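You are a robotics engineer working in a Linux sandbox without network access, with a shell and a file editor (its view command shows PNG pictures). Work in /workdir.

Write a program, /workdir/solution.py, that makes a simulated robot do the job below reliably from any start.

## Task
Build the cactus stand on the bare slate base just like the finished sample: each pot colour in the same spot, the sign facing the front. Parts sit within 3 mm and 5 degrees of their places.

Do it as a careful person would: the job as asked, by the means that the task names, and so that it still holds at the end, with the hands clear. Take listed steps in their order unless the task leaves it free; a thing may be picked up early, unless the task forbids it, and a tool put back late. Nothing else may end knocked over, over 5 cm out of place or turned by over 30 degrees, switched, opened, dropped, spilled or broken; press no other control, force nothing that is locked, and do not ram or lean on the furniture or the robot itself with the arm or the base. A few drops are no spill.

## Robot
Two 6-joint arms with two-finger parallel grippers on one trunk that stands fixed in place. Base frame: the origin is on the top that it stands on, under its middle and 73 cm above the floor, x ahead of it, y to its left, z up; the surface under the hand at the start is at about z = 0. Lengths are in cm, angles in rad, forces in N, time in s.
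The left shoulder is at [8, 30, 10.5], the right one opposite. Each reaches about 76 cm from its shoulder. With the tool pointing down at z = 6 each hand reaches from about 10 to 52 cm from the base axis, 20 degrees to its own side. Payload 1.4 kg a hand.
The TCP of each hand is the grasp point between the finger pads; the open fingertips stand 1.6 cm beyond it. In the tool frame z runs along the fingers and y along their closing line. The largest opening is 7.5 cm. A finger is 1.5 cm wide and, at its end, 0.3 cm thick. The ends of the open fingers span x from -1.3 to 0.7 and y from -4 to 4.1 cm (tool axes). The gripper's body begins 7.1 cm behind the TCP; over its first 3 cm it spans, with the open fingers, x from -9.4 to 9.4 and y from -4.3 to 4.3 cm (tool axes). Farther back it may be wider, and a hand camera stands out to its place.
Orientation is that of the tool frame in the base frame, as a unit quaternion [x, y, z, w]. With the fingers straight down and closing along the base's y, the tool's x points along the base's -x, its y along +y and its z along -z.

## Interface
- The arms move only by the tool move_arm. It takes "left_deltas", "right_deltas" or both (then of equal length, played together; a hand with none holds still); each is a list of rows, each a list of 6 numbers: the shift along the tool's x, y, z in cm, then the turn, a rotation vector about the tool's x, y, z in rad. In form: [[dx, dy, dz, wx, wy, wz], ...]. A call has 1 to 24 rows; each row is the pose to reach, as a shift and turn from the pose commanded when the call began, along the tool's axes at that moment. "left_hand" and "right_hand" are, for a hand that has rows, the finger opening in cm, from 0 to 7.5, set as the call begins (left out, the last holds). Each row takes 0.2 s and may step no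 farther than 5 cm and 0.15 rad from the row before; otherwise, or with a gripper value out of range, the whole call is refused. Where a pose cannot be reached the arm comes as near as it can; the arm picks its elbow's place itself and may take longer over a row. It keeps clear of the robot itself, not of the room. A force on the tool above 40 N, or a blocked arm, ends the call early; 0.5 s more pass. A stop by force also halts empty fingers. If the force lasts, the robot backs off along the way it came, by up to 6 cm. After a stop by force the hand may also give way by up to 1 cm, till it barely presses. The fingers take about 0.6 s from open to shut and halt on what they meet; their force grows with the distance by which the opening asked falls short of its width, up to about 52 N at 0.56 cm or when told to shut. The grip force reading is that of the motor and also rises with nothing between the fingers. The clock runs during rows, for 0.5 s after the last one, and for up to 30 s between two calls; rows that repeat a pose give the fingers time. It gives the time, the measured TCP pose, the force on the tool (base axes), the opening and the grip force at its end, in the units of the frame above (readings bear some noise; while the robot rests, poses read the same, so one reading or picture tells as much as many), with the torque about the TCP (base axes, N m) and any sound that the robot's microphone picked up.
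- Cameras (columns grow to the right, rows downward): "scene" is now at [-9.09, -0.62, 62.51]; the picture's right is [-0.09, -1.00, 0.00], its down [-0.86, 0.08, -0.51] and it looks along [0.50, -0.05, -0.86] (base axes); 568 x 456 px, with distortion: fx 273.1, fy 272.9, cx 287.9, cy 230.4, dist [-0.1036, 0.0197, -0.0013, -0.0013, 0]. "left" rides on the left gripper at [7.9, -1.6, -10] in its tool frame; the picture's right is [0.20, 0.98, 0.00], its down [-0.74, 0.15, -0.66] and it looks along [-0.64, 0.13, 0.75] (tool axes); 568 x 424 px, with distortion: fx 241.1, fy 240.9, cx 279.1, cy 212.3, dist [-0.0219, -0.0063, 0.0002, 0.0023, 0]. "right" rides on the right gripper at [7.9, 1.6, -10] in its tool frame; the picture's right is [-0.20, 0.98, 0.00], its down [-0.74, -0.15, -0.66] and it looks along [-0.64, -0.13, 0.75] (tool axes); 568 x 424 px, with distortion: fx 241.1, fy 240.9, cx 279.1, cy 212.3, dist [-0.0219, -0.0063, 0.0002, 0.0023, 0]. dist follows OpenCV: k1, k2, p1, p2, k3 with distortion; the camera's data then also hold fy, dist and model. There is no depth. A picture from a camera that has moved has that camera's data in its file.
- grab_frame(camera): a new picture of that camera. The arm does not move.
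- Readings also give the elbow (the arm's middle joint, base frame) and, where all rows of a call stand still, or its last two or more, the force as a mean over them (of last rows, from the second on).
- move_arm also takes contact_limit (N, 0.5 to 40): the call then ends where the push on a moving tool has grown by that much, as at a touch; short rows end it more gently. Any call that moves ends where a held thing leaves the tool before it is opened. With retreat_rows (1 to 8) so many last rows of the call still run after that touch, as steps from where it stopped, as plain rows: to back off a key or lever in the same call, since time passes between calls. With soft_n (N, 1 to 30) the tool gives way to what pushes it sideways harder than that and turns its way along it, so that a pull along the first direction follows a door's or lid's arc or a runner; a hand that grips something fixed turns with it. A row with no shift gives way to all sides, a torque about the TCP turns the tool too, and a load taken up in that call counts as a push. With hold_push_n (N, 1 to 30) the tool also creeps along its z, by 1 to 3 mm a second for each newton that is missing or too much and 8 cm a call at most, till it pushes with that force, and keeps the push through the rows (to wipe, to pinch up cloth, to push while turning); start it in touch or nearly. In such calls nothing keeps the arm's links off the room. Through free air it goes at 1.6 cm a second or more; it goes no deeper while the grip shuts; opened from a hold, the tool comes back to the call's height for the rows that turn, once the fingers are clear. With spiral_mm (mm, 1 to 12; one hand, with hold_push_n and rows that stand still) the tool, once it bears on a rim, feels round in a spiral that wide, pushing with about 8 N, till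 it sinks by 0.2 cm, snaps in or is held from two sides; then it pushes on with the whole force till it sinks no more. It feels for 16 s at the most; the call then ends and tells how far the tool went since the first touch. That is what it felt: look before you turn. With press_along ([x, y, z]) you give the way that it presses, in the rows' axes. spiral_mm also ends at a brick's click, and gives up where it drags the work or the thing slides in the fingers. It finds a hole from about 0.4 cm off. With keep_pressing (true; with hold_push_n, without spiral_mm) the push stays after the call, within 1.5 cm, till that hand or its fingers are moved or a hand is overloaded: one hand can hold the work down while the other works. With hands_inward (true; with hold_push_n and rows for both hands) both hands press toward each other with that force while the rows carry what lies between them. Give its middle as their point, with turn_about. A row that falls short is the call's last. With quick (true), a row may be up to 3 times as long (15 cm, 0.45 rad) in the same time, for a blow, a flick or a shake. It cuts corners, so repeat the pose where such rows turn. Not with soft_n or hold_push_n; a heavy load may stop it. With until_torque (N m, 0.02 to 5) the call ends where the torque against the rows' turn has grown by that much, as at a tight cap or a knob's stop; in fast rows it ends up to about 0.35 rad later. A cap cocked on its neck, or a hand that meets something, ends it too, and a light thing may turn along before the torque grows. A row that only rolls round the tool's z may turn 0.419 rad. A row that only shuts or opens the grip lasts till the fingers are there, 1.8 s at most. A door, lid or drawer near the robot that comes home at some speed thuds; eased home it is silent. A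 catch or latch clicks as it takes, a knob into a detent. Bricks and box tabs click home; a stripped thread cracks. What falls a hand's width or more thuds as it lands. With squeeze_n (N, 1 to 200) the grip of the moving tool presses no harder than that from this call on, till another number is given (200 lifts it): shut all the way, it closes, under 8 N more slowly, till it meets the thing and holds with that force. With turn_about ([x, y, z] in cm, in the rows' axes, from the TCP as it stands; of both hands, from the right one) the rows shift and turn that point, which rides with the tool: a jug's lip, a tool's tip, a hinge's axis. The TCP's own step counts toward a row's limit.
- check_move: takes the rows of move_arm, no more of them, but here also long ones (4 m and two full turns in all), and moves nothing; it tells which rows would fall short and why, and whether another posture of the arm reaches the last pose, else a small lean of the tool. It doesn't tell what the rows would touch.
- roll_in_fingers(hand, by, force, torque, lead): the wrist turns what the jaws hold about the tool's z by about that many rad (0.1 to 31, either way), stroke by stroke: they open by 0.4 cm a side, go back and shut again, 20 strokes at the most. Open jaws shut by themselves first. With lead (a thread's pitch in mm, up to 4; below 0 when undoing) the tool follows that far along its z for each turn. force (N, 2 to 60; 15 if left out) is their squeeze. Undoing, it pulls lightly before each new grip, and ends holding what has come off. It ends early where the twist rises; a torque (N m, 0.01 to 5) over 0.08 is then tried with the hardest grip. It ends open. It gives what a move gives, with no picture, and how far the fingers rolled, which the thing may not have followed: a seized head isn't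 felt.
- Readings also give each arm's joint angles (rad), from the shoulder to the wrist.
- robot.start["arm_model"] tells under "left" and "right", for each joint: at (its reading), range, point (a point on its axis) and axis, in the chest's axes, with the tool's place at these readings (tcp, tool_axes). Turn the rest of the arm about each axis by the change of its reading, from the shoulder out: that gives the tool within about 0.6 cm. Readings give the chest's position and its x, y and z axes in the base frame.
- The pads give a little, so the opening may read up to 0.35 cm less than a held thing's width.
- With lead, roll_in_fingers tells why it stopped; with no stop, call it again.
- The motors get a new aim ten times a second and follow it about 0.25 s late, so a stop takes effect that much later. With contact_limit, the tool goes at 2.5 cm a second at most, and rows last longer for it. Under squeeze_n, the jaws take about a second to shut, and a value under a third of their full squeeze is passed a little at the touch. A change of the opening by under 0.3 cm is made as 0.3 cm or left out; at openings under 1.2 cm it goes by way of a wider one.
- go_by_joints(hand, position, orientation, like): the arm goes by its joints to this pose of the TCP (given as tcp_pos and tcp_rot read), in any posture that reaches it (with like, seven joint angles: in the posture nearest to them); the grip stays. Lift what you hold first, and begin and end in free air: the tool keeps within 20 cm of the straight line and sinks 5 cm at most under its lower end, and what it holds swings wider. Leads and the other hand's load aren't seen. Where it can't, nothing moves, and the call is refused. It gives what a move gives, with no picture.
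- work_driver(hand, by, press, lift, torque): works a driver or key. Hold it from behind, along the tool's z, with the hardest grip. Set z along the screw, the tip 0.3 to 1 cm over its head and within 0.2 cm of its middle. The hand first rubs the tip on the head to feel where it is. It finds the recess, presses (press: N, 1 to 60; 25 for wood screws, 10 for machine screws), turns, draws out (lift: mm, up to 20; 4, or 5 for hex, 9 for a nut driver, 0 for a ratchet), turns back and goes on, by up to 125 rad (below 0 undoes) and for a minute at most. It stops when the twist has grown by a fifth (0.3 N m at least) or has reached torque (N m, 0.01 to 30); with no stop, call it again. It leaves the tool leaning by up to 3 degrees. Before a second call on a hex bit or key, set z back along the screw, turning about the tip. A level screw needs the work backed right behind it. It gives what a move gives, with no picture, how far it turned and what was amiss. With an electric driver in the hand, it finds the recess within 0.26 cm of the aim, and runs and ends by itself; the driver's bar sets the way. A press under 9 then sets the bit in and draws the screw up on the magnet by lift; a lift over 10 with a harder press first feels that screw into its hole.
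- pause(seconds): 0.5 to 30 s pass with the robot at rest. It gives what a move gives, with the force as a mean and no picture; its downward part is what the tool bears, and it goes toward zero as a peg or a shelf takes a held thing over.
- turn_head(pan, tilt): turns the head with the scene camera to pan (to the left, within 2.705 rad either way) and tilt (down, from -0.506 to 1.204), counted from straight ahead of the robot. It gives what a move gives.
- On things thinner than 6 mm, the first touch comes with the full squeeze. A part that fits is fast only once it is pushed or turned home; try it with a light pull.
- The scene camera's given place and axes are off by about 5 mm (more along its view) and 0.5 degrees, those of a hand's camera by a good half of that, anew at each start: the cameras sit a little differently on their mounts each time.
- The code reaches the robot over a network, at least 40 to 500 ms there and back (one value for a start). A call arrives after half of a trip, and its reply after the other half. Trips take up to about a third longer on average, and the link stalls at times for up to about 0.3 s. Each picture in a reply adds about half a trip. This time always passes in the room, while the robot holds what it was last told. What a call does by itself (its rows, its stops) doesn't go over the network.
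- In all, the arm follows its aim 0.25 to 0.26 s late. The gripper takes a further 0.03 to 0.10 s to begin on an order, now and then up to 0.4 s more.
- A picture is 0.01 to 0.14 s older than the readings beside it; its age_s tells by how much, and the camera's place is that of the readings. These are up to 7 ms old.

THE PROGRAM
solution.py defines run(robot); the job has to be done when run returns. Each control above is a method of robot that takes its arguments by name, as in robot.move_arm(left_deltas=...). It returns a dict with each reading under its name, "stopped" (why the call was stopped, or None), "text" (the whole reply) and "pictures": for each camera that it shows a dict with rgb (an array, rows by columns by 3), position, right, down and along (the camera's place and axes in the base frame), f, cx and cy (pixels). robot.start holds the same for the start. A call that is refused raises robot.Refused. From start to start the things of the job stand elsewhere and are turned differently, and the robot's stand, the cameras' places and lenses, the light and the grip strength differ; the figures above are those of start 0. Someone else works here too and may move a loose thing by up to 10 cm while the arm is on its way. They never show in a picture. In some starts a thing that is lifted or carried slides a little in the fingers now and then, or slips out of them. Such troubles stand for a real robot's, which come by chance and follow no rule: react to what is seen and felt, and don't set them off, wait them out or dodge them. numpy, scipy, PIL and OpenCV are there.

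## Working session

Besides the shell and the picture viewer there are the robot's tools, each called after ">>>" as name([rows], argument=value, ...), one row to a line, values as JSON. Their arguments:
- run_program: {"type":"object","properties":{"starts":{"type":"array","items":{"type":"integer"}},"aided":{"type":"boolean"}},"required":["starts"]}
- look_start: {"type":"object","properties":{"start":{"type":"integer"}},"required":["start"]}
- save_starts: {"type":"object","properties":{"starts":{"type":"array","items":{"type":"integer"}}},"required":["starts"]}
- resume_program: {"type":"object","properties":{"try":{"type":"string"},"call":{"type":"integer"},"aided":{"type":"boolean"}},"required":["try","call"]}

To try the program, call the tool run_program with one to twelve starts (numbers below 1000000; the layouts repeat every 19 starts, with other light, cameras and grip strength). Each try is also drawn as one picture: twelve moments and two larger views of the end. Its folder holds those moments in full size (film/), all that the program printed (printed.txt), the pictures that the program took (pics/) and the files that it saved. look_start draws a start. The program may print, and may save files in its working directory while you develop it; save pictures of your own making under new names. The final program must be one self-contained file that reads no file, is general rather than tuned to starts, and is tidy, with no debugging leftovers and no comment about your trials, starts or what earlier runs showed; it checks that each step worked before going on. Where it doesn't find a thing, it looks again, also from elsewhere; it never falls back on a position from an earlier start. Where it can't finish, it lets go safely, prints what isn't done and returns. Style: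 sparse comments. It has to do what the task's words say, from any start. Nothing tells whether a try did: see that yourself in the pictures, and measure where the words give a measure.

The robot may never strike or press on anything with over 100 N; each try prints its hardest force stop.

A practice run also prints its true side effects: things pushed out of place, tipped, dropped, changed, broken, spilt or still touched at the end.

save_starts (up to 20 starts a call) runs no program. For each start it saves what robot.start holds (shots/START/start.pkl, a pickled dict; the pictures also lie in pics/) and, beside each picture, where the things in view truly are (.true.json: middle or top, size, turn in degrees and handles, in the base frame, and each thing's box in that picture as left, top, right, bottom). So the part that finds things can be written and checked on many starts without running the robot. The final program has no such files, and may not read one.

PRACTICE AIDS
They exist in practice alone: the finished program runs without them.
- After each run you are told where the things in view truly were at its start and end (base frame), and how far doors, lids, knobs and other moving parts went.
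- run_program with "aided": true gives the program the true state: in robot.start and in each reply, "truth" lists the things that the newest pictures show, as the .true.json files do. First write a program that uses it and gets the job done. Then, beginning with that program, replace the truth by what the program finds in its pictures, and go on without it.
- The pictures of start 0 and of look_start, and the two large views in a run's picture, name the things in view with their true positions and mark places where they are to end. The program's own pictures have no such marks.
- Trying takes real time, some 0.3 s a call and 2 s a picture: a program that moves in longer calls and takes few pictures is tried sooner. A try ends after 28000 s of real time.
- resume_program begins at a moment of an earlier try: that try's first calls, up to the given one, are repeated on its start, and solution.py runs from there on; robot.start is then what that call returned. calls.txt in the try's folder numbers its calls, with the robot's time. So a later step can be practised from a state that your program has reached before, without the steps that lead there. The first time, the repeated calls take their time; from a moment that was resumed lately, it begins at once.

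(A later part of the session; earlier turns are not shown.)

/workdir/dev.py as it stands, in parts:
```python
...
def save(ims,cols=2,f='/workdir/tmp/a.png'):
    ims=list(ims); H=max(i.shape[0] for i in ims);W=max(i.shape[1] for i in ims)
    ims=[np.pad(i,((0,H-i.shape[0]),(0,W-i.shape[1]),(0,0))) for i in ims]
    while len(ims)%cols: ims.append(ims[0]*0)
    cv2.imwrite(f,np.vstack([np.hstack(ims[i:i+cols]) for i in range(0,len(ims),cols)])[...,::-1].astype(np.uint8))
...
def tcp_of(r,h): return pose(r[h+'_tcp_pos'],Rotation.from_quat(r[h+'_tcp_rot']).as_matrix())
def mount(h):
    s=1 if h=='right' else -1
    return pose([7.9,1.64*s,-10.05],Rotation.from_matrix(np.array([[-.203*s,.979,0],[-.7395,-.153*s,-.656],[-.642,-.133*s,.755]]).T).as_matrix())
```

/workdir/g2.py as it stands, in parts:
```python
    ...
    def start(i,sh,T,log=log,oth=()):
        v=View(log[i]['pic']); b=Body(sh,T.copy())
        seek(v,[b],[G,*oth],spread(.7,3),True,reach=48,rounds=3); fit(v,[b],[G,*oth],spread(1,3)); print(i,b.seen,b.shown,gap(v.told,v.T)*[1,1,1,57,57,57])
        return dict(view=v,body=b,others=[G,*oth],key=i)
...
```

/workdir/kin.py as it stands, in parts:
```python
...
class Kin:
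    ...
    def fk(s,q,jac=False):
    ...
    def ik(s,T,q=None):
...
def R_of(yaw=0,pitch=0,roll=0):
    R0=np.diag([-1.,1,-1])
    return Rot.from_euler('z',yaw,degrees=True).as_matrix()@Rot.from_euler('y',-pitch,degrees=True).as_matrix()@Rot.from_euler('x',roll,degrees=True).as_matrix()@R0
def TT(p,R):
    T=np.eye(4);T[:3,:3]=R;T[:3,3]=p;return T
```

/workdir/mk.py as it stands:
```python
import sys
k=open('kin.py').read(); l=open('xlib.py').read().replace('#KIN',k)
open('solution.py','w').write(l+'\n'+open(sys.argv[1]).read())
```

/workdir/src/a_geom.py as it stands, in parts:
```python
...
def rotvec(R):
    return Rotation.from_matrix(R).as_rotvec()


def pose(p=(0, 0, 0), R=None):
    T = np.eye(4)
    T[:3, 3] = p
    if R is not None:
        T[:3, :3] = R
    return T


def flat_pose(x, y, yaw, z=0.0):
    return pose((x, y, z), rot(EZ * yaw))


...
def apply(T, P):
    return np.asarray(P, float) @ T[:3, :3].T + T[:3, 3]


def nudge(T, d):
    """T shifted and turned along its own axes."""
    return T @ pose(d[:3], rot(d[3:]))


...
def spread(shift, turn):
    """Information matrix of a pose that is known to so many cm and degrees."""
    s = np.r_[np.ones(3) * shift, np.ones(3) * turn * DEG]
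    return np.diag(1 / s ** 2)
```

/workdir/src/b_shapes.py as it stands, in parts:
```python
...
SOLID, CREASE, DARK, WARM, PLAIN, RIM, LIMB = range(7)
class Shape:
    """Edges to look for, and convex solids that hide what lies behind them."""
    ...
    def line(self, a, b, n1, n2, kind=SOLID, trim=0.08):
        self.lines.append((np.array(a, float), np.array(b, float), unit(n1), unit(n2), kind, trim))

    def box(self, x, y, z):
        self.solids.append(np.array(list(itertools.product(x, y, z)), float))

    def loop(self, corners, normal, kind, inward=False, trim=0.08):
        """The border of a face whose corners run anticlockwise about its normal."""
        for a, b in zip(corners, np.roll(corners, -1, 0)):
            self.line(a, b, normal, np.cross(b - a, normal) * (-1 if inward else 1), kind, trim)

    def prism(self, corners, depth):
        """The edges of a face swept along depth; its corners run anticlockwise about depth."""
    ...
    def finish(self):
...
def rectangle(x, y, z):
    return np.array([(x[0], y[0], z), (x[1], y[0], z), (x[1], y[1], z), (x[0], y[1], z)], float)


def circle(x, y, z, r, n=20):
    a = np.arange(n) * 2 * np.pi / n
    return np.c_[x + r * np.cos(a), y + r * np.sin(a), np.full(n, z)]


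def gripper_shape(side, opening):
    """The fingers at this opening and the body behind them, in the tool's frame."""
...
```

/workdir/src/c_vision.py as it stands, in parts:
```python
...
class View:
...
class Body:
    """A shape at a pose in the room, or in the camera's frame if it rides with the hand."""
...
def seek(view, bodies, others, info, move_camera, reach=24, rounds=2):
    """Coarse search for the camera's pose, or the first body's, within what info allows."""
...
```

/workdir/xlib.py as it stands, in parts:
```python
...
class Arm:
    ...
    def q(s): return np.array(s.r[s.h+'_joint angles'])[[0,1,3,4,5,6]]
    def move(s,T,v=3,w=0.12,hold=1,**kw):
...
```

```bash
cd /workdir; cat >> src/b_shapes.py <<'EOF'


WOOD = (178, 152, 104)
BASE_TOP, SLOT_Y, SLOT_X = 1.6, 5.8, 0.6


def base_shape():
    S = Shape((135, 142, 152), 0.25)
    S.prism(rectangle((-6.3, 6.3), (-7.5, 7.5), 0), BASE_TOP * EZ)
    S.lines = [line for line in S.lines if max(line[0][2], line[1][2]) > 1]
    S.box((-6.3, 6.3), (-7.5, 7.5), (0, BASE_TOP))
    for y in (SLOT_Y, -SLOT_Y):
        S.loop(rectangle((SLOT_X - 3.51, SLOT_X + 3.51), (y - 0.21, y + 0.21), BASE_TOP), EZ, DARK, True)
    S.loop(rectangle((-6.07, -5.27), (-3.5, 3.5), BASE_TOP), EZ, WARM, True)
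    return S.finish()
EOF
cat > c1.py <<'EOF'
from dev import *
out={}
for s in (0,5,8):
    log,st=pickle.load(open(f'runs/008_start{s}/log.pkl','rb'))
    b=[t for t in st['truth'] if 'slate' in t['name']][0]; B=Body(base_shape(),flat_pose(*b['centre'][:2],(b['yaw']+90)*DEG))
    for h,sd in (('right',1),('left',-1)):
        L=[e for e in log if e['h']==h]
        G=Body(gripper_shape(sd,7.5),inv(mount(h)),spread(.3,.05),rides=True); v=View(L[0]['pic']); seek(v,[G],[],G.info,False,reach=14); fit(v,[G]); G.info=None
        D=[]
        for e in L:
            v=View(e['pic']); seek(v,[B],[G],spread(.7,3),True,reach=48,rounds=3); fit(v,[B],[G],spread(1,3))
            D.append(dict(T=v.T,told=v.told,cov=v.cov,q=np.array(e['r'][h+'_joint angles'])[[0,1,3,4,5,6]],ok=B.seen/max(B.shown,1),n=B.seen,tag=e['tag'],cmd=e['cmd'],tcp=tcp_of(e['r'],h)))
        print(s,h,np.round([d['ok'] for d in D],2), np.mean([np.sqrt(np.diag(d['cov'])) for d in D],0)*[1,1,1,57,57,57])
        out[s,h]=(D,G.T,{k:st[k] for k in('arm_model','chest position')})
pickle.dump(out,open('tmp/cal.pkl','wb'))
EOF
time python3 c1.py
cat > c2.py <<'EOF'
from dev import *
from kin import Kin
out=pickle.load(open('tmp/cal.pkl','rb'))
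for (s,h),(D,GT,st) in out.items():
    K=Kin(st,h); D=[d for d in D if d['ok']>.75]; X=inv(GT)
    for d in D:
        d['tool']=d['told']@inv(mount(h))
        F,J=K.fk(d['q'],True); d['J']=J
        # gravity torque proxies: lever of tool mass, and forearm
        d['g']=J[2]/40
        d['dir']=np.sign(K.ik(d['cmd'],d['q'])[0]-d['q'])
    def res(x,model,raw=False):
        R=[]
        for d in D:
            dq=x[:6].copy()
            if 'g' in model: dq+=x[18:24]*d['g']
            if 'b' in model: dq+=x[24:30]*d['dir']
            if 's' in model: dq+=x[30:36]*np.tanh(d['g']/0.02)
            if 'q' in model: dq+=x[36:42]*(d['q']-K.q0)
            T=nudge(np.eye(4),x[12:18])@K.fk(d['q']+dq)@inv(K.fk(d['q']))@d['tool']
            T=nudge(T,x[6:12]); R.append(gap(T,d['T']@GT))
        R=np.array(R)
        if raw: return R
        return np.r_[(R/[.1,.1,.1,.005,.005,.005]).ravel(),x/np.r_[[.05]*6,[.3]*3,[.005]*3,[.5]*3,[.01]*3,[.05]*24]]
    print(s,h,len(D),'raw',np.sqrt((res(np.zeros(42),'',True)**2).mean(0))*[1,1,1,57,57,57])
    for model in ('','g','gb','gbs','gbsq'):
        r=least_squares(res,np.zeros(42),args=(model,)); R=res(r.x,model,True)
        print('  %-5s'%model,R.std(0)*[1,1,1,57,57,57])
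    x=r.x; print('    off',x[:6]*57,'g',x[18:24]*57,'\n    b',x[24:30]*57,'s',x[30:36]*57,'\n    q',x[36:],'tool',x[6:12],'base',x[12:18])
EOF
python3 c2.py
```

```text
0 right [0.92 0.93 0.97 0.99 0.99 1.   1.   0.98 0.97 0.95 1.   1.   1.   1.   0.94 0.97 0.91 0.93 0.92 0.93 0.92 0.91 1.   0.93 1.   1.   1.   1.   1.   0.95 0.99 0.98 0.99 0.96 0.99 0.98 0.99] [0.057 0.065 0.019 0.158 0.129 0.092]
0 left [0.9  0.95 1.   0.96 0.96 0.98 0.96 0.95 1.   0.92 0.94 0.91 0.93 0.92 0.98 0.92 0.99 0.99 1.   0.99 0.98 0.98 0.92 0.93 0.88 0.88 0.87 0.86 0.97 0.92 0.96 0.97 0.94 0.93 0.93 0.98 0.96] [0.071 0.063 0.033 0.149 0.155 0.108]
5 right [0.99 0.99 1.   0.97 0.94 0.97 0.94 0.98 0.97 1.   1.   1.   1.   1.   0.97 0.95 0.94 0.93 0.93 0.93 0.93 0.97 1.   0.99 1.   1.   1.   1.   1.   0.96 0.99 0.97 0.93 0.98 0.92 1.   1.  ] [0.058 0.075 0.022 0.173 0.132 0.095]
5 left [0.91 0.97 0.99 1.   1.   1.   1.   1.   1.   1.   0.98 0.99 0.99 0.99 1.   1.   0.99 1.   1.   1.   1.   1.   0.99 0.99 0.89 0.89 0.9  0.9  0.96 1.   0.98 0.99 0.96 0.98 0.98 0.99 0.97] [0.046 0.045 0.019 0.112 0.102 0.086]
8 right [0.99 0.99 0.99 1.   1.   1.   1.   0.99 0.97 0.93 0.93 0.93 0.94 0.91 0.97 0.99 0.99 0.93 0.99 0.94 0.95 0.96 1.   1.   0.95 0.95 0.96 0.92 0.99 1.   0.99 0.93 0.93 0.88 0.97 0.98 0.98] [0.051 0.055 0.018 0.142 0.119 0.094]
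8 left [0.98 1.   0.9  1.   1.   1.   1.   0.93 0.99 0.99 0.99 0.99 1.   0.99 0.36 0.98 0.51 0.93 0.92 0.91 0.93 0.41 1.   0.99 0.47 0.99 0.99 0.99 0.98 1.   1.   0.45 0.42 0.45 0.47 0.48 0.41] [0.083 0.079 0.035 0.193 0.178 0.13 ]
0 right 37 raw [0.787 0.753 0.178 1.86  1.958 0.563]
        [0.066 0.074 0.048 0.181 0.202 0.187]
  g     [0.056 0.063 0.041 0.15  0.106 0.193]
  gb    [0.031 0.038 0.028 0.12  0.087 0.072]
  gbs   [0.031 0.038 0.028 0.119 0.087 0.072]
  gbsq  [0.026 0.034 0.03  0.118 0.072 0.069]
    off [-0.665  0.28  -0.116  2.796  0.776 -0.466] g [ 0.     0.453 -0.876 -1.073 -2.797  0.028] 
    b [-0.174 -0.056  0.001 -0.046 -0.098 -0.081] s [ 0.    -0.28   0.116 -0.054 -0.012  0.029] 
    q [-0.001  0.01  -0.008 -0.002  0.008  0.001] tool [ 0.186  0.034 -0.101  0.    -0.005 -0.   ] base [ 0.899  0.076 -0.467 -0.001 -0.008  0.01 ]
0 left 37 raw [1.343 1.101 0.387 1.988 2.962 3.77 ]
        [0.081 0.091 0.048 0.137 0.123 0.175]
  g     [0.081 0.083 0.046 0.127 0.106 0.167]
  gb    [0.048 0.047 0.027 0.088 0.09  0.068]
  gbs   [0.048 0.046 0.027 0.089 0.09  0.068]
  gbsq  [0.045 0.04  0.028 0.089 0.087 0.066]
    off [-0.926  0.377  0.271  2.248 -2.787  3.101] g [ 0.    -0.304  0.317 -0.761 -1.38  -0.158] 
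    b [-0.152 -0.046 -0.006 -0.    -0.099 -0.06 ] s [ 0.    -0.377 -0.271  0.008 -0.021  0.079] 
    q [-0.008 -0.004 -0.003 -0.002  0.001 -0.   ] tool [ 0.107 -0.03  -0.25   0.    -0.003 -0.001] base [ 0.97   0.74  -0.306 -0.003 -0.014 -0.009]
5 right 37 raw [1.124 0.757 0.197 2.155 3.304 3.023]
        [0.074 0.082 0.058 0.23  0.228 0.205]
  g     [0.063 0.072 0.054 0.191 0.132 0.207]
  gb    [0.052 0.045 0.038 0.144 0.115 0.087]
  gbs   [0.051 0.045 0.038 0.143 0.118 0.086]
  gbsq  [0.049 0.043 0.038 0.134 0.105 0.083]
    off [-0.57   0.537 -0.131  3.669  0.616  2.575] g [ 0.     0.647 -0.86  -1.048 -3.162  0.009] 
    b [-0.165 -0.085 -0.023 -0.046 -0.11  -0.102] s [ 0.    -0.537  0.131 -0.053 -0.059  0.095] 
    q [-0.004  0.009 -0.007 -0.004  0.012  0.   ] tool [ 0.234  0.03  -0.118 -0.003 -0.001  0.   ] base [ 1.254 -0.313 -0.457 -0.003 -0.009  0.014]
5 left 37 raw [0.557 0.611 0.22  0.952 0.637 4.265]
        [0.07  0.085 0.051 0.136 0.099 0.156]
  g     [0.064 0.083 0.046 0.122 0.088 0.144]
  gb    [0.032 0.036 0.022 0.06  0.067 0.059]
  gbs   [0.029 0.035 0.021 0.055 0.064 0.06 ]
  gbsq  [0.027 0.034 0.021 0.053 0.064 0.059]
    off [ 0.157  0.004  0.099 -1.447 -1.056  4.08 ] g [-0.    -0.072 -0.219 -0.655  0.44  -0.006] 
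    b [-0.134 -0.04  -0.017 -0.019 -0.07  -0.061] s [ 0.    -0.004 -0.099  0.051 -0.096 -0.024] 
    q [-0.     0.003 -0.005 -0.006 -0.008  0.   ] tool [ 0.146  0.015 -0.071  0.     0.001 -0.001] base [-0.272  0.429 -0.133  0.001 -0.008  0.004]
8 right 37 raw [0.471 0.397 0.149 0.271 0.289 4.828]
        [0.061 0.076 0.043 0.17  0.173 0.17 ]
  g     [0.058 0.07  0.036 0.157 0.135 0.175]
  gb    [0.039 0.039 0.035 0.124 0.127 0.085]
  gbs   [0.039 0.039 0.035 0.125 0.128 0.084]
  gbsq  [0.036 0.039 0.034 0.126 0.116 0.073]
    off [ 0.299  0.415  0.185 -0.752 -0.58   5.188] g [-0.     0.453 -0.346 -0.648 -2.129 -0.202] 
    b [-0.145 -0.023 -0.017 -0.027 -0.09  -0.037] s [-0.    -0.415 -0.185 -0.051 -0.014  0.037] 
    q [-0.001  0.007 -0.006 -0.004  0.005  0.001] tool [ 0.188 -0.001 -0.2   -0.001 -0.     0.001] base [ 0.13  -0.568 -0.264 -0.002 -0.014  0.   ]
8 left 27 raw [1.091 2.098 0.774 4.765 4.051 2.554]
        [0.072 0.085 0.05  0.132 0.135 0.169]
  g     [0.069 0.082 0.049 0.129 0.109 0.161]
  gb    [0.052 0.071 0.034 0.132 0.122 0.103]
  gbs   [0.051 0.07  0.034 0.136 0.123 0.104]
  gbsq  [0.052 0.069 0.035 0.12  0.122 0.095]
    off [-0.774 -0.251 -0.018  5.907  1.532  1.615] g [ 0.    -0.489 -0.637 -1.341  0.221 -0.079] 
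    b [-0.083 -0.092  0.    -0.027 -0.078 -0.061] s [ 0.     0.251  0.018 -0.014 -0.066 -0.009] 
    q [-0.    -0.001 -0.006  0.005 -0.003 -0.001] tool [ 0.207  0.052 -0.189 -0.002  0.001 -0.   ] base [ 1.634  0.039 -0.366  0.003  0.003 -0.019]
real	0m39.089s
user	1m14.276s
sys	0m2.522s
```

```bash
cd /workdir; cat > c3.py <<'EOF'
from dev import *
from kin import Kin
out=pickle.load(open('tmp/cal.pkl','rb'))
def chain(K,q):
    T=np.eye(4);A=[];P=[]
    for i in range(6):
        A.append(T[:3,:3]@K.ax[i]); P.append(apply(T,K.pt[i])); R=rot(K.ax[i]*(q[i]-K.q0[i])); T=T@pose(K.pt[i]-R@K.pt[i],R)
    return T@K.T0,np.array(A),np.array(P)
sets=[]
for (s,h),(D,GT,st) in out.items():
    K=Kin(st,h); D=[d for d in D if d['ok']>.75]
    for d in D:
        d['tool']=d['told']@inv(mount(h)); F,A,P=chain(K,d['q'])
        pts=np.array([P[2],P[3],apply(F,[0,0,-10])]); own=[1,2,5]
        d['g']=np.array([[(np.cross(p-P[i],-EZ)@A[i])/30*(i<=o) for p,o in zip(pts,own)] for i in range(6)])
        d['dir']=np.sign(K.ik(d['cmd'],d['q'])[0]-d['q']); d['soft']=np.tanh((K.ik(d['cmd'],d['q'])[0]-d['q'])/0.005)
    sets.append((K,D,GT))
def model(x,y,K,D,GT):
    R=[]
    for d in D:
        g=d['g']@np.array([x[0],x[1],1.0])
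        dq=y[:6]+(x[2:8]+y[15:21]*np.array([0,1,1,1,1,0]))*g+x[8:14]*d['soft']
        T=flat_pose(*y[12:15],x[20])@K.fk(d['q']+dq)@inv(K.fk(d['q']))@d['tool']
        R.append(gap(nudge(T,y[6:12]+x[14:20]),d['T']@GT))
    return np.array(R)
sig=np.r_[[.05]*6,[.05]*3,[.005]*3,.05,.05,.005,[FL:=float(sys.argv[1])]*6]
def res(z):
    x=z[:21]; o=[(x-np.r_[.5,.5,[0]*19])/np.r_[1,1,[.1]*12,[.5]*3,[.01]*3,.01]]
    for k,S in enumerate(sets):
        y=z[21+21*k:42+21*k]; o+=[(model(x,y,*S)/[.05,.05,.03,.002,.002,.002]).ravel(),y/sig]
    return np.concatenate(o)
from scipy.sparse import lil_matrix
z=np.r_[.5,.5,np.zeros(19+21*6)]; n=len(res(z)); sp=lil_matrix((n,len(z))); sp[:,:21]=1; r0=21
for k,S in enumerate(sets):
    m=len(S[1])*6+21; sp[r0:r0+m,21+21*k:42+21*k]=1; r0+=m
from scipy.optimize._numdiff import approx_derivative,group_columns
gr=group_columns(sp)
for it in range(5):
    J=approx_derivative(res,z,method='2-point',abs_step=1e-6,sparsity=(sp,gr)).toarray(); z=z-np.linalg.lstsq(J,res(z),rcond=None)[0]
x=z[:21]; print('mass',x[:2],'flex',x[2:8]*57.3,'play',x[8:14]*57.3,'tool',x[14:20],x[20])
for k,S in enumerate(sets):
    y=z[21+21*k:42+21*k]; print(np.sqrt((model(x,y,*S)**2).mean(0))*[1,1,1,57,57,57],'off',(y[:6]*57.3).round(1),'flex',(y[16:20]*57.3).round(2),y[6:9],y[12:15])
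EOF
python3 c3.py 0.0001; python3 c3.py 0.01
```

```text
mass [1.6   0.909] flex [-0.    -0.507  0.564  1.329  2.859 -1.062] play [-0.207 -0.052 -0.017 -0.019 -0.107 -0.066] tool [ 0.294  0.006 -0.036 -0.001  0.001 -0.008] -0.023943604676104582
[0.301 0.189 0.2   0.248 0.462 0.192] off [-2.   0.2  0.4  2.2  1.1 -0.2] flex [-0.  0.  0.  0.] [-0.046  0.022 -0.013] [0.089 0.059 0.03 ]
[0.236 0.152 0.666 0.468 0.559 0.148] off [-2.5  0.3  0.5  2.3 -2.3  2.1] flex [-0. -0. -0. -0.] [-0.028 -0.054  0.099] [ 0.165  0.449 -0.019]
[0.32  0.171 0.238 0.236 0.497 0.186] off [-2.6  0.5  0.3  3.3  1.1  2.8] flex [-0.  0.  0.  0.] [-0.021  0.033 -0.029] [ 0.199 -0.253  0.04 ]
[0.262 0.163 0.798 0.444 0.653 0.298] off [ 0.9  0.1 -0.1 -1.4 -0.7  3.3] flex [ 0. -0. -0. -0.] [ 0.012 -0.019  0.012] [-0.036  0.2    0.021]
[0.276 0.186 0.335 0.27  0.461 0.187] off [ 0.5  0.2  0.1 -0.6 -0.   5.2] flex [ 0. -0. -0. -0.] [-0.013 -0.018 -0.08 ] [ 0.017 -0.26  -0.01 ]
[0.18  0.28  0.411 0.365 0.37  0.204] off [-3.5  0.5  0.1  5.8  1.5  0.7] flex [-0.  0. -0. -0.] [0.099 0.036 0.011] [ 0.256  0.176 -0.061]
mass [1.033 0.588] flex [ 0.     0.203 -0.143  1.608  2.758 -1.107] play [-0.205 -0.051 -0.017 -0.019 -0.106 -0.064] tool [ 0.278  0.004 -0.064 -0.001  0.001 -0.009] -0.023060938334799996
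[0.059 0.039 0.039 0.123 0.1   0.11 ] off [-2.  -0.5  0.2  2.2  1.1 -0.1] flex [0.03 0.44 0.54 0.53] [-0.02   0.014  0.026] [0.092 0.054 0.031]
[0.075 0.071 0.049 0.151 0.119 0.109] off [-2.5 -0.2  2.8  2.  -2.3  2.1] flex [-0.08 -1.19  0.26 -0.55] [-0.047 -0.048  0.036] [ 0.161  0.414 -0.02 ]
[0.06  0.045 0.051 0.176 0.12  0.129] off [-2.6 -0.1  0.   3.3  1.1  2.8] flex [0.02 0.48 0.27 0.7 ] [0.01  0.024 0.01 ] [ 0.202 -0.262  0.041]
[0.053 0.041 0.033 0.068 0.087 0.096] off [ 0.9 -0.9  1.  -1.6 -0.7  3.4] flex [ 0.08 -0.22 -0.04 -0.37] [ 0.013 -0.013  0.013] [-0.036  0.16   0.019]
[0.051 0.049 0.052 0.157 0.146 0.139] off [ 0.4 -0.6  0.7 -0.7 -0.   5.3] flex [ 0.07  0.03 -0.13 -0.12] [-0.015 -0.015 -0.101] [ 0.018 -0.221 -0.007]
[0.07  0.085 0.045 0.154 0.194 0.099] off [-3.4  0.4 -0.3  5.8  1.5  0.6] flex [-0.13  0.46 -0.89 -0.16] [0.061 0.036 0.015] [ 0.253  0.218 -0.058]
```

```bash
cd /workdir; cat > c4.py <<'EOF'
from dev import *
from kin import Kin
for s in (0,5,8):
    log,st=pickle.load(open(f'runs/008_start{s}/log.pkl','rb'))
    for h in ('right','left'):
        K=Kin(st,h); E=[];Tq=[]
        for e in log:
            if e['h']!=h: continue
            r=e['r']; q=K.ik(View(e['pic']).told@inv(mount(h)),np.array(r[h+'_joint angles'])[[0,1,3,4,5,6]])[0]; q=np.array(r[h+'_joint angles'])[[0,1,3,4,5,6]]
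            qc=K.ik(e['cmd'],q)[0]; F,J=K.fk(q,True); J[:3]/=100
            if np.abs(qc-q).max()>.06: continue
            E.append(qc-q); Tq.append(J.T@np.r_[r[h+'_contact_force'],r[h+'_wrist_torque']])
        E=np.array(E);Tq=np.array(Tq)
        print(s,h,len(E),'kp',np.array([np.polyfit(E[:,i],Tq[:,i],1)[0] for i in range(6)]).round(1),'t0',np.array([np.polyfit(E[:,i],Tq[:,i],1)[1] for i in range(6)]).round(2),'corr',np.array([np.corrcoef(E[:,i],Tq[:,i])[0,1] for i in range(6)]).round(2))
        print('    +',np.array([np.median(E[E[:,i]>0,i]) for i in range(6)])*1000,'-',np.array([np.median(E[E[:,i]<0,i]) for i in range(6)])*1000,'sd',(np.abs(E).std(0)*1000).round(1))
EOF
python3 c4.py
```

```text
0 right 37 kp [-25.8  14.1 -97.9  30.9  -1.9  -4.9] t0 [ 0.01  0.   -0.33 -0.29  0.02 -0.01] corr [-0.6   0.44 -0.94  0.41 -0.13 -0.59]
    + [ 7.178 13.273  8.845 15.418 10.059 14.126] - [ -6.066 -13.326 -16.676 -10.557 -13.978 -14.201] sd [2.9 5.3 5.3 3.8 3.7 6. ]
0 left 37 kp [-37.7  16.3 -94.   36.5  -3.4  -5.4] t0 [-0.01  0.04 -0.84 -0.17  0.01 -0.01] corr [-0.52  0.39 -0.81  0.34 -0.26 -0.4 ]
    + [ 3.633 20.725  7.232 16.095 12.763 14.275] - [ -6.416 -16.186 -20.446  -8.806 -10.588 -13.723] sd [ 2.3  7.8 10.3  6.5  3.6  4. ]
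5 right 37 kp [-27.7  19.8 -99.1  36.1  -4.8  -4.9] t0 [ 0.01  0.03 -0.03 -0.07 -0.   -0.02] corr [-0.57  0.63 -0.92  0.39 -0.38 -0.53]
    + [ 5.481 14.133 13.456 10.006 13.014 11.686] - [ -5.869 -15.083 -15.241 -10.265 -14.872 -12.947] sd [3.2 5.9 5.4 5.2 3.7 5.3]
5 left 37 kp [-44.2  16.4 -89.4  39.7  -1.3  -6. ] t0 [-0.03  0.33 -0.07  0.08  0.   -0.  ] corr [-0.48  0.37 -0.76  0.39 -0.14 -0.46]
    + [ 3.266 19.696 10.818 12.115 16.28  14.922] - [ -5.277 -21.852 -15.987 -10.901 -14.364 -13.088] sd [3.1 6.9 8.8 7.4 4.8 4.5]
8 right 37 kp [-30.7  23.3 -97.9  30.6  -0.6  -5. ] t0 [-0.02 -0.03  0.09  0.05 -0.01 -0.04] corr [-0.57  0.56 -0.89  0.38 -0.06 -0.53]
    + [ 5.071 13.414 10.447 12.019 12.865 11.406] - [ -6.295 -12.235 -13.502 -13.367 -15.839 -12.563] sd [2.5 5.6 5.4 4.6 4.  4.2]
8 left 37 kp [-26.3  19.4 -95.   73.8  -1.4  -8. ] t0 [ 0.15  0.09 -0.49 -0.27 -0.04  0.03] corr [-0.33  0.51 -0.91  0.73 -0.18 -0.64]
    + [ 3.525 18.986 10.79  12.191 15.153 12.684] - [ -3.658 -19.657 -20.756 -10.372 -13.531 -12.604] sd [2.6 6.1 8.9 7.  5.1 4.5]
```

```bash
cd /workdir
cat > e4.py <<'EOF'
def run(robot):
    log=[]; rec=[]; rng=np.random.default_rng(0)
    for h,s in (('right',1),('left',-1)):
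        A=Arm(robot,h,log); T=TT([30,-8*s,9],R_of(0,20))
        A.r=robot.go_by_joints(hand=h,position=T[:3,3].tolist(),orientation=Rot.from_matrix(T[:3,:3]).as_quat().tolist()); A.cmd=T
        A.move(T); q0,_=A.kin.ik(T,A.q())
        def step(q,tag,**kw):
            A.move(A.kin.fk(q),hold=0,**kw); rec.append((h,tag,q.copy(),{k:v for k,v in A.r.items() if k not in('text','truth')}))
        step(q0,'s')
        for i in range(110):
            q=A.q(); sg=np.where(rng.random(6)<0.5+np.clip((q0-q)*15,-.45,.45),1,-1)
            step(q+sg*rng.uniform(.4,1,6)*np.array([.016,.034,.028,.024,.024,.024]),'r')
        for lean in (20,0,35):
            T=TT([30,-8*s if s>0 else -8,6],R_of(0,lean)); A.move(T,**{h+'_hand':0})
            for z in np.arange(4.4,1.3,-.25):
                T[2,3]=z; step(A.kin.ik(T,A.q())[0],'p%d'%lean)
                if A.r['stopped']: break
            T=T.copy(); T[2,3]=7; A.move(T)
        A.move(TT([26,-33*s,15],R_of(0,10)))
    pickle.dump((rec,{k:robot.start[k] for k in('arm_model','chest position')}),open('log.pkl','wb'))
EOF
python3 mk.py e4.py
```

```text
(no output)
```

>>> run_program(starts=[5], aided=true)

```text
start 5: the program ran to its end; ended at 260 s after 318 calls; force stops 0; side effects: none; picture: runs/009_start5/film.png
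truly, at the start (base frame, cm): bare slate base middle [29.6, -11.2, 0.8], turned -90.0 degrees; stepped side panel middle [44.8, 9.5, 7.2], turned -90.0 degrees; stepped side panel middle [44.8, 4.5, 7.2], turned -90.0 degrees; plant shelf board middle [9.1, -7.2, 0.4], turned -81.0 degrees; plant shelf board middle [24.2, 5.8, 0.4], turned -73.0 degrees; plant shelf board middle [33.9, 5.7, 0.4], turned -104.0 degrees; red-potted cactus middle [18.2, -17.7, 1.5], turned -25.0 degrees; pink-potted cactus middle [13.0, -20.6, 2.3], turned -91.0 degrees; yellow-potted cactus middle [30.5, -22.2, 1.7], turned -7.0 degrees; blue-potted cactus middle [22.7, -30.4, 1.5], turned -25.0 degrees; black-potted cactus middle [36.2, -22.0, 2.3], turned -61.0 degrees; white-potted cactus middle [35.3, -28.1, 2.0], turned -46.0 degrees; little shop sign middle [41.5, -7.5, 1.7], turned -90.0 degrees; white eaves frame middle [42.3, 25.5, 0.4], turned -90.0 degrees; gold finial middle [41.6, 35.5, 1.3], turned 90.0 degrees; finished sample stand middle [48.0, -27.3, 7.5], turned -106.0 degrees
truly, at the end (base frame, cm): bare slate base middle [29.6, -11.2, 0.8], turned -90.0 degrees; stepped side panel middle [44.8, 9.5, 7.2], turned -90.0 degrees; stepped side panel middle [44.8, 4.5, 7.2], turned -90.0 degrees; plant shelf board middle [9.1, -7.2, 0.4], turned -81.0 degrees; plant shelf board middle [24.2, 5.8, 0.4], turned -73.0 degrees; plant shelf board middle [33.9, 5.7, 0.4], turned -104.0 degrees; red-potted cactus middle [18.2, -17.7, 1.5], turned -25.0 degrees; pink-potted cactus middle [13.0, -20.6, 2.3], turned -91.0 degrees; yellow-potted cactus middle [30.5, -22.2, 1.7], turned -7.0 degrees; blue-potted cactus middle [22.7, -30.4, 1.5], turned -25.0 degrees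; black-potted cactus middle [36.2, -22.0, 2.3], turned -61.0 degrees; white-potted cactus middle [35.3, -28.1, 2.0], turned -46.0 degrees; little shop sign middle [41.5, -7.5, 1.7], turned -90.0 degrees; glazed roof middle [27.3, 26.0, 3.2], turned -90.0 degrees; brick plinth middle [29.5, 42.0, 1.0], turned -90.0 degrees; green cactus kit middle [24.3, -43.0, 0.9], turned -88.0 degrees
```

```bash
cd /workdir; cat > c5.py <<'EOF'
from dev import *
from kin import Kin
rec,st=pickle.load(open('runs/009_start5/log.pkl','rb'))
def qest(K,r,h):
    q=np.array(r[h+'_joint angles'])[[0,1,3,4,5,6]]; F,J=K.fk(q,True); T=tcp_of(r,h)
    e=np.r_[T[:3,3]-F[:3,3],rotvec(T[:3,:3]@F[:3,:3].T)]; W=np.r_[[1/.01]*3,[1/.0007]*3]
    A=np.vstack([J*W[:,None],np.eye(6)/.0008]); return q+np.linalg.lstsq(A,np.r_[e*W,np.zeros(6)],rcond=None)[0]
ims=[]
for h in ('right','left'):
    K=Kin(st,h); R=[r for r in rec if r[0]==h and r[1] in 'sr']; Q=np.array([qest(K,r[3],h) for r in R]); C=np.array([r[2] for r in R])
    print('read noise',(Q-np.array([np.array(r[3][h+'_joint angles'])[[0,1,3,4,5,6]] for r in R])).std(0)*1000)
    for j in range(6):
        im=np.full((280,280,3),255,np.uint8)
        for k in range(-3,4): cv2.line(im,(140+k*40,0),(140+k*40,280),(200,200,200)); cv2.line(im,(0,140+k*40),(280,140+k*40),(200,200,200))
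        dq=np.diff(Q[:,j]); u=C[1:,j]-Q[:-1,j]
        for k in range(1,len(u)): cv2.circle(im,(int(140+u[k]*4000),int(140-dq[k]*4000)),2,(255,0,0) if u[k-1]>0 else (0,0,255),-1)
        ims.append(im)
    for tag in ('p0','p20'):
      print(h,tag)
      for r in [r for r in rec if r[0]==h and r[1]==tag][1::2]:
        q=qest(K,r[3],h); print(' ',np.round((r[2]-q)*1000).astype(int),K.fk(r[2])[2,3].round(2),r[3][h+'_tcp_pos'],r[3][h+'_contact_force'],r[3][h+'_wrist_torque'])
save(ims,6)
EOF
python3 c5.py
```

```text
read noise [0.53  0.512 0.465 0.52  0.575 0.515]
right p0
  [  -6   43   89 -125  -13   -7] 4.15 [29.84, -8.13, 7.76] [-3.4, -1.9, 0.0] [-0.06, -0.08, -0.02]
  [  -6   42  102 -136  -14   -7] 3.65 [29.96, -8.04, 7.53] [-1.9, -1.7, 1.3] [-0.05, -0.02, -0.05]
  [  -5   47  104 -132  -12   -6] 3.15 [30.16, -7.91, 7.19] [-1.2, 0.6, 2.3] [-0.08, -0.04, -0.05]
  [  -5   52  103 -136  -12   -6] 2.65 [30.15, -7.92, 6.82] [-0.5, 0.7, 1.5] [-0.1, -0.04, 0.0]
  [  -5   55   95 -133  -13   -6] 2.15 [30.09, -7.98, 6.22] [-1.2, 1.2, 1.6] [-0.1, -0.03, -0.03]
  [  -5   52   97 -131  -12   -8] 1.65 [30.2, -7.85, 5.66] [-0.1, 0.3, 1.1] [-0.08, 0.0, -0.03]
right p20
  [  3  22  51 -68  10  -6] 4.15 [30.01, -7.87, 6.02] [1.7, 0.9, 2.0] [0.01, 0.09, -0.02]
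  [  2  28  51 -67   9  -6] 3.65 [30.04, -7.79, 5.68] [0.5, 0.9, 2.4] [0.02, 0.06, -0.03]
  [  1  33  56 -75  10  -6] 3.15 [30.06, -7.74, 5.44] [0.5, -0.3, 2.3] [0.02, 0.07, 0.02]
  [  1  37  55 -76  10  -6] 2.65 [30.06, -7.74, 5.02] [-0.5, -1.2, 3.1] [0.0, 0.08, 0.03]
  [  0  41  53 -79   9  -6] 2.15 [30.0, -7.77, 4.58] [0.8, 0.3, 2.8] [0.05, 0.06, -0.03]
  [  1  44  51 -79  10  -6] 1.65 [30.01, -7.79, 4.11] [0.0, -0.6, 2.4] [-0.01, 0.04, -0.01]
read noise [0.538 0.556 0.54  0.497 0.515 0.523]
left p0
  [  -3    2  156 -145  -14  -10] 4.15 [29.99, -7.87, 8.06] [-5.9, 8.6, -3.3] [-0.02, -0.1, 0.02]
  [  -4    3  171 -156  -14   -8] 3.65 [30.01, -7.95, 8.0] [0.5, -1.8, 1.7] [0.07, 0.01, 0.06]
  [  -4    4  172 -155  -14  -10] 3.15 [30.08, -8.08, 7.56] [0.5, -1.0, 1.9] [0.1, -0.01, 0.02]
  [  -3    7  161 -151  -13   -9] 2.65 [30.09, -8.04, 6.93] [0.4, -0.9, 2.6] [0.06, -0.04, -0.01]
  [  -5    9  152 -145  -15  -10] 2.15 [30.06, -8.11, 6.28] [1.1, -0.9, 2.4] [0.1, -0.05, 0.01]
  [  -3   12  138 -140  -14   -9] 1.65 [30.08, -8.0, 5.61] [1.1, -2.4, 1.7] [0.04, 0.01, 0.05]
left p20
  [  4  27  50 -63  12  11] 4.15 [29.94, -7.9, 6.51] [-2.8, 6.8, -1.0] [-0.02, 0.03, -0.05]
  [  4  25  65 -79  12  10] 3.65 [29.95, -7.91, 6.29] [-1.8, 3.5, 0.5] [0.05, 0.09, -0.05]
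  [  3  28  69 -76  11   8] 3.15 [30.06, -8.16, 6.08] [0.7, 0.1, 4.1] [0.02, 0.07, -0.05]
  [  3  31  61 -72  10   7] 2.65 [30.02, -8.13, 5.49] [0.5, 0.0, 2.1] [0.04, 0.1, -0.06]
  [  3  32  66 -77  10   7] 2.15 [30.04, -8.16, 5.12] [1.0, 0.2, 1.8] [0.02, 0.12, -0.05]
  [  2  35  59 -73  11   7] 1.65 [30.01, -8.14, 4.56] [0.2, -0.5, 2.1] [0.04, 0.09, -0.07]
```

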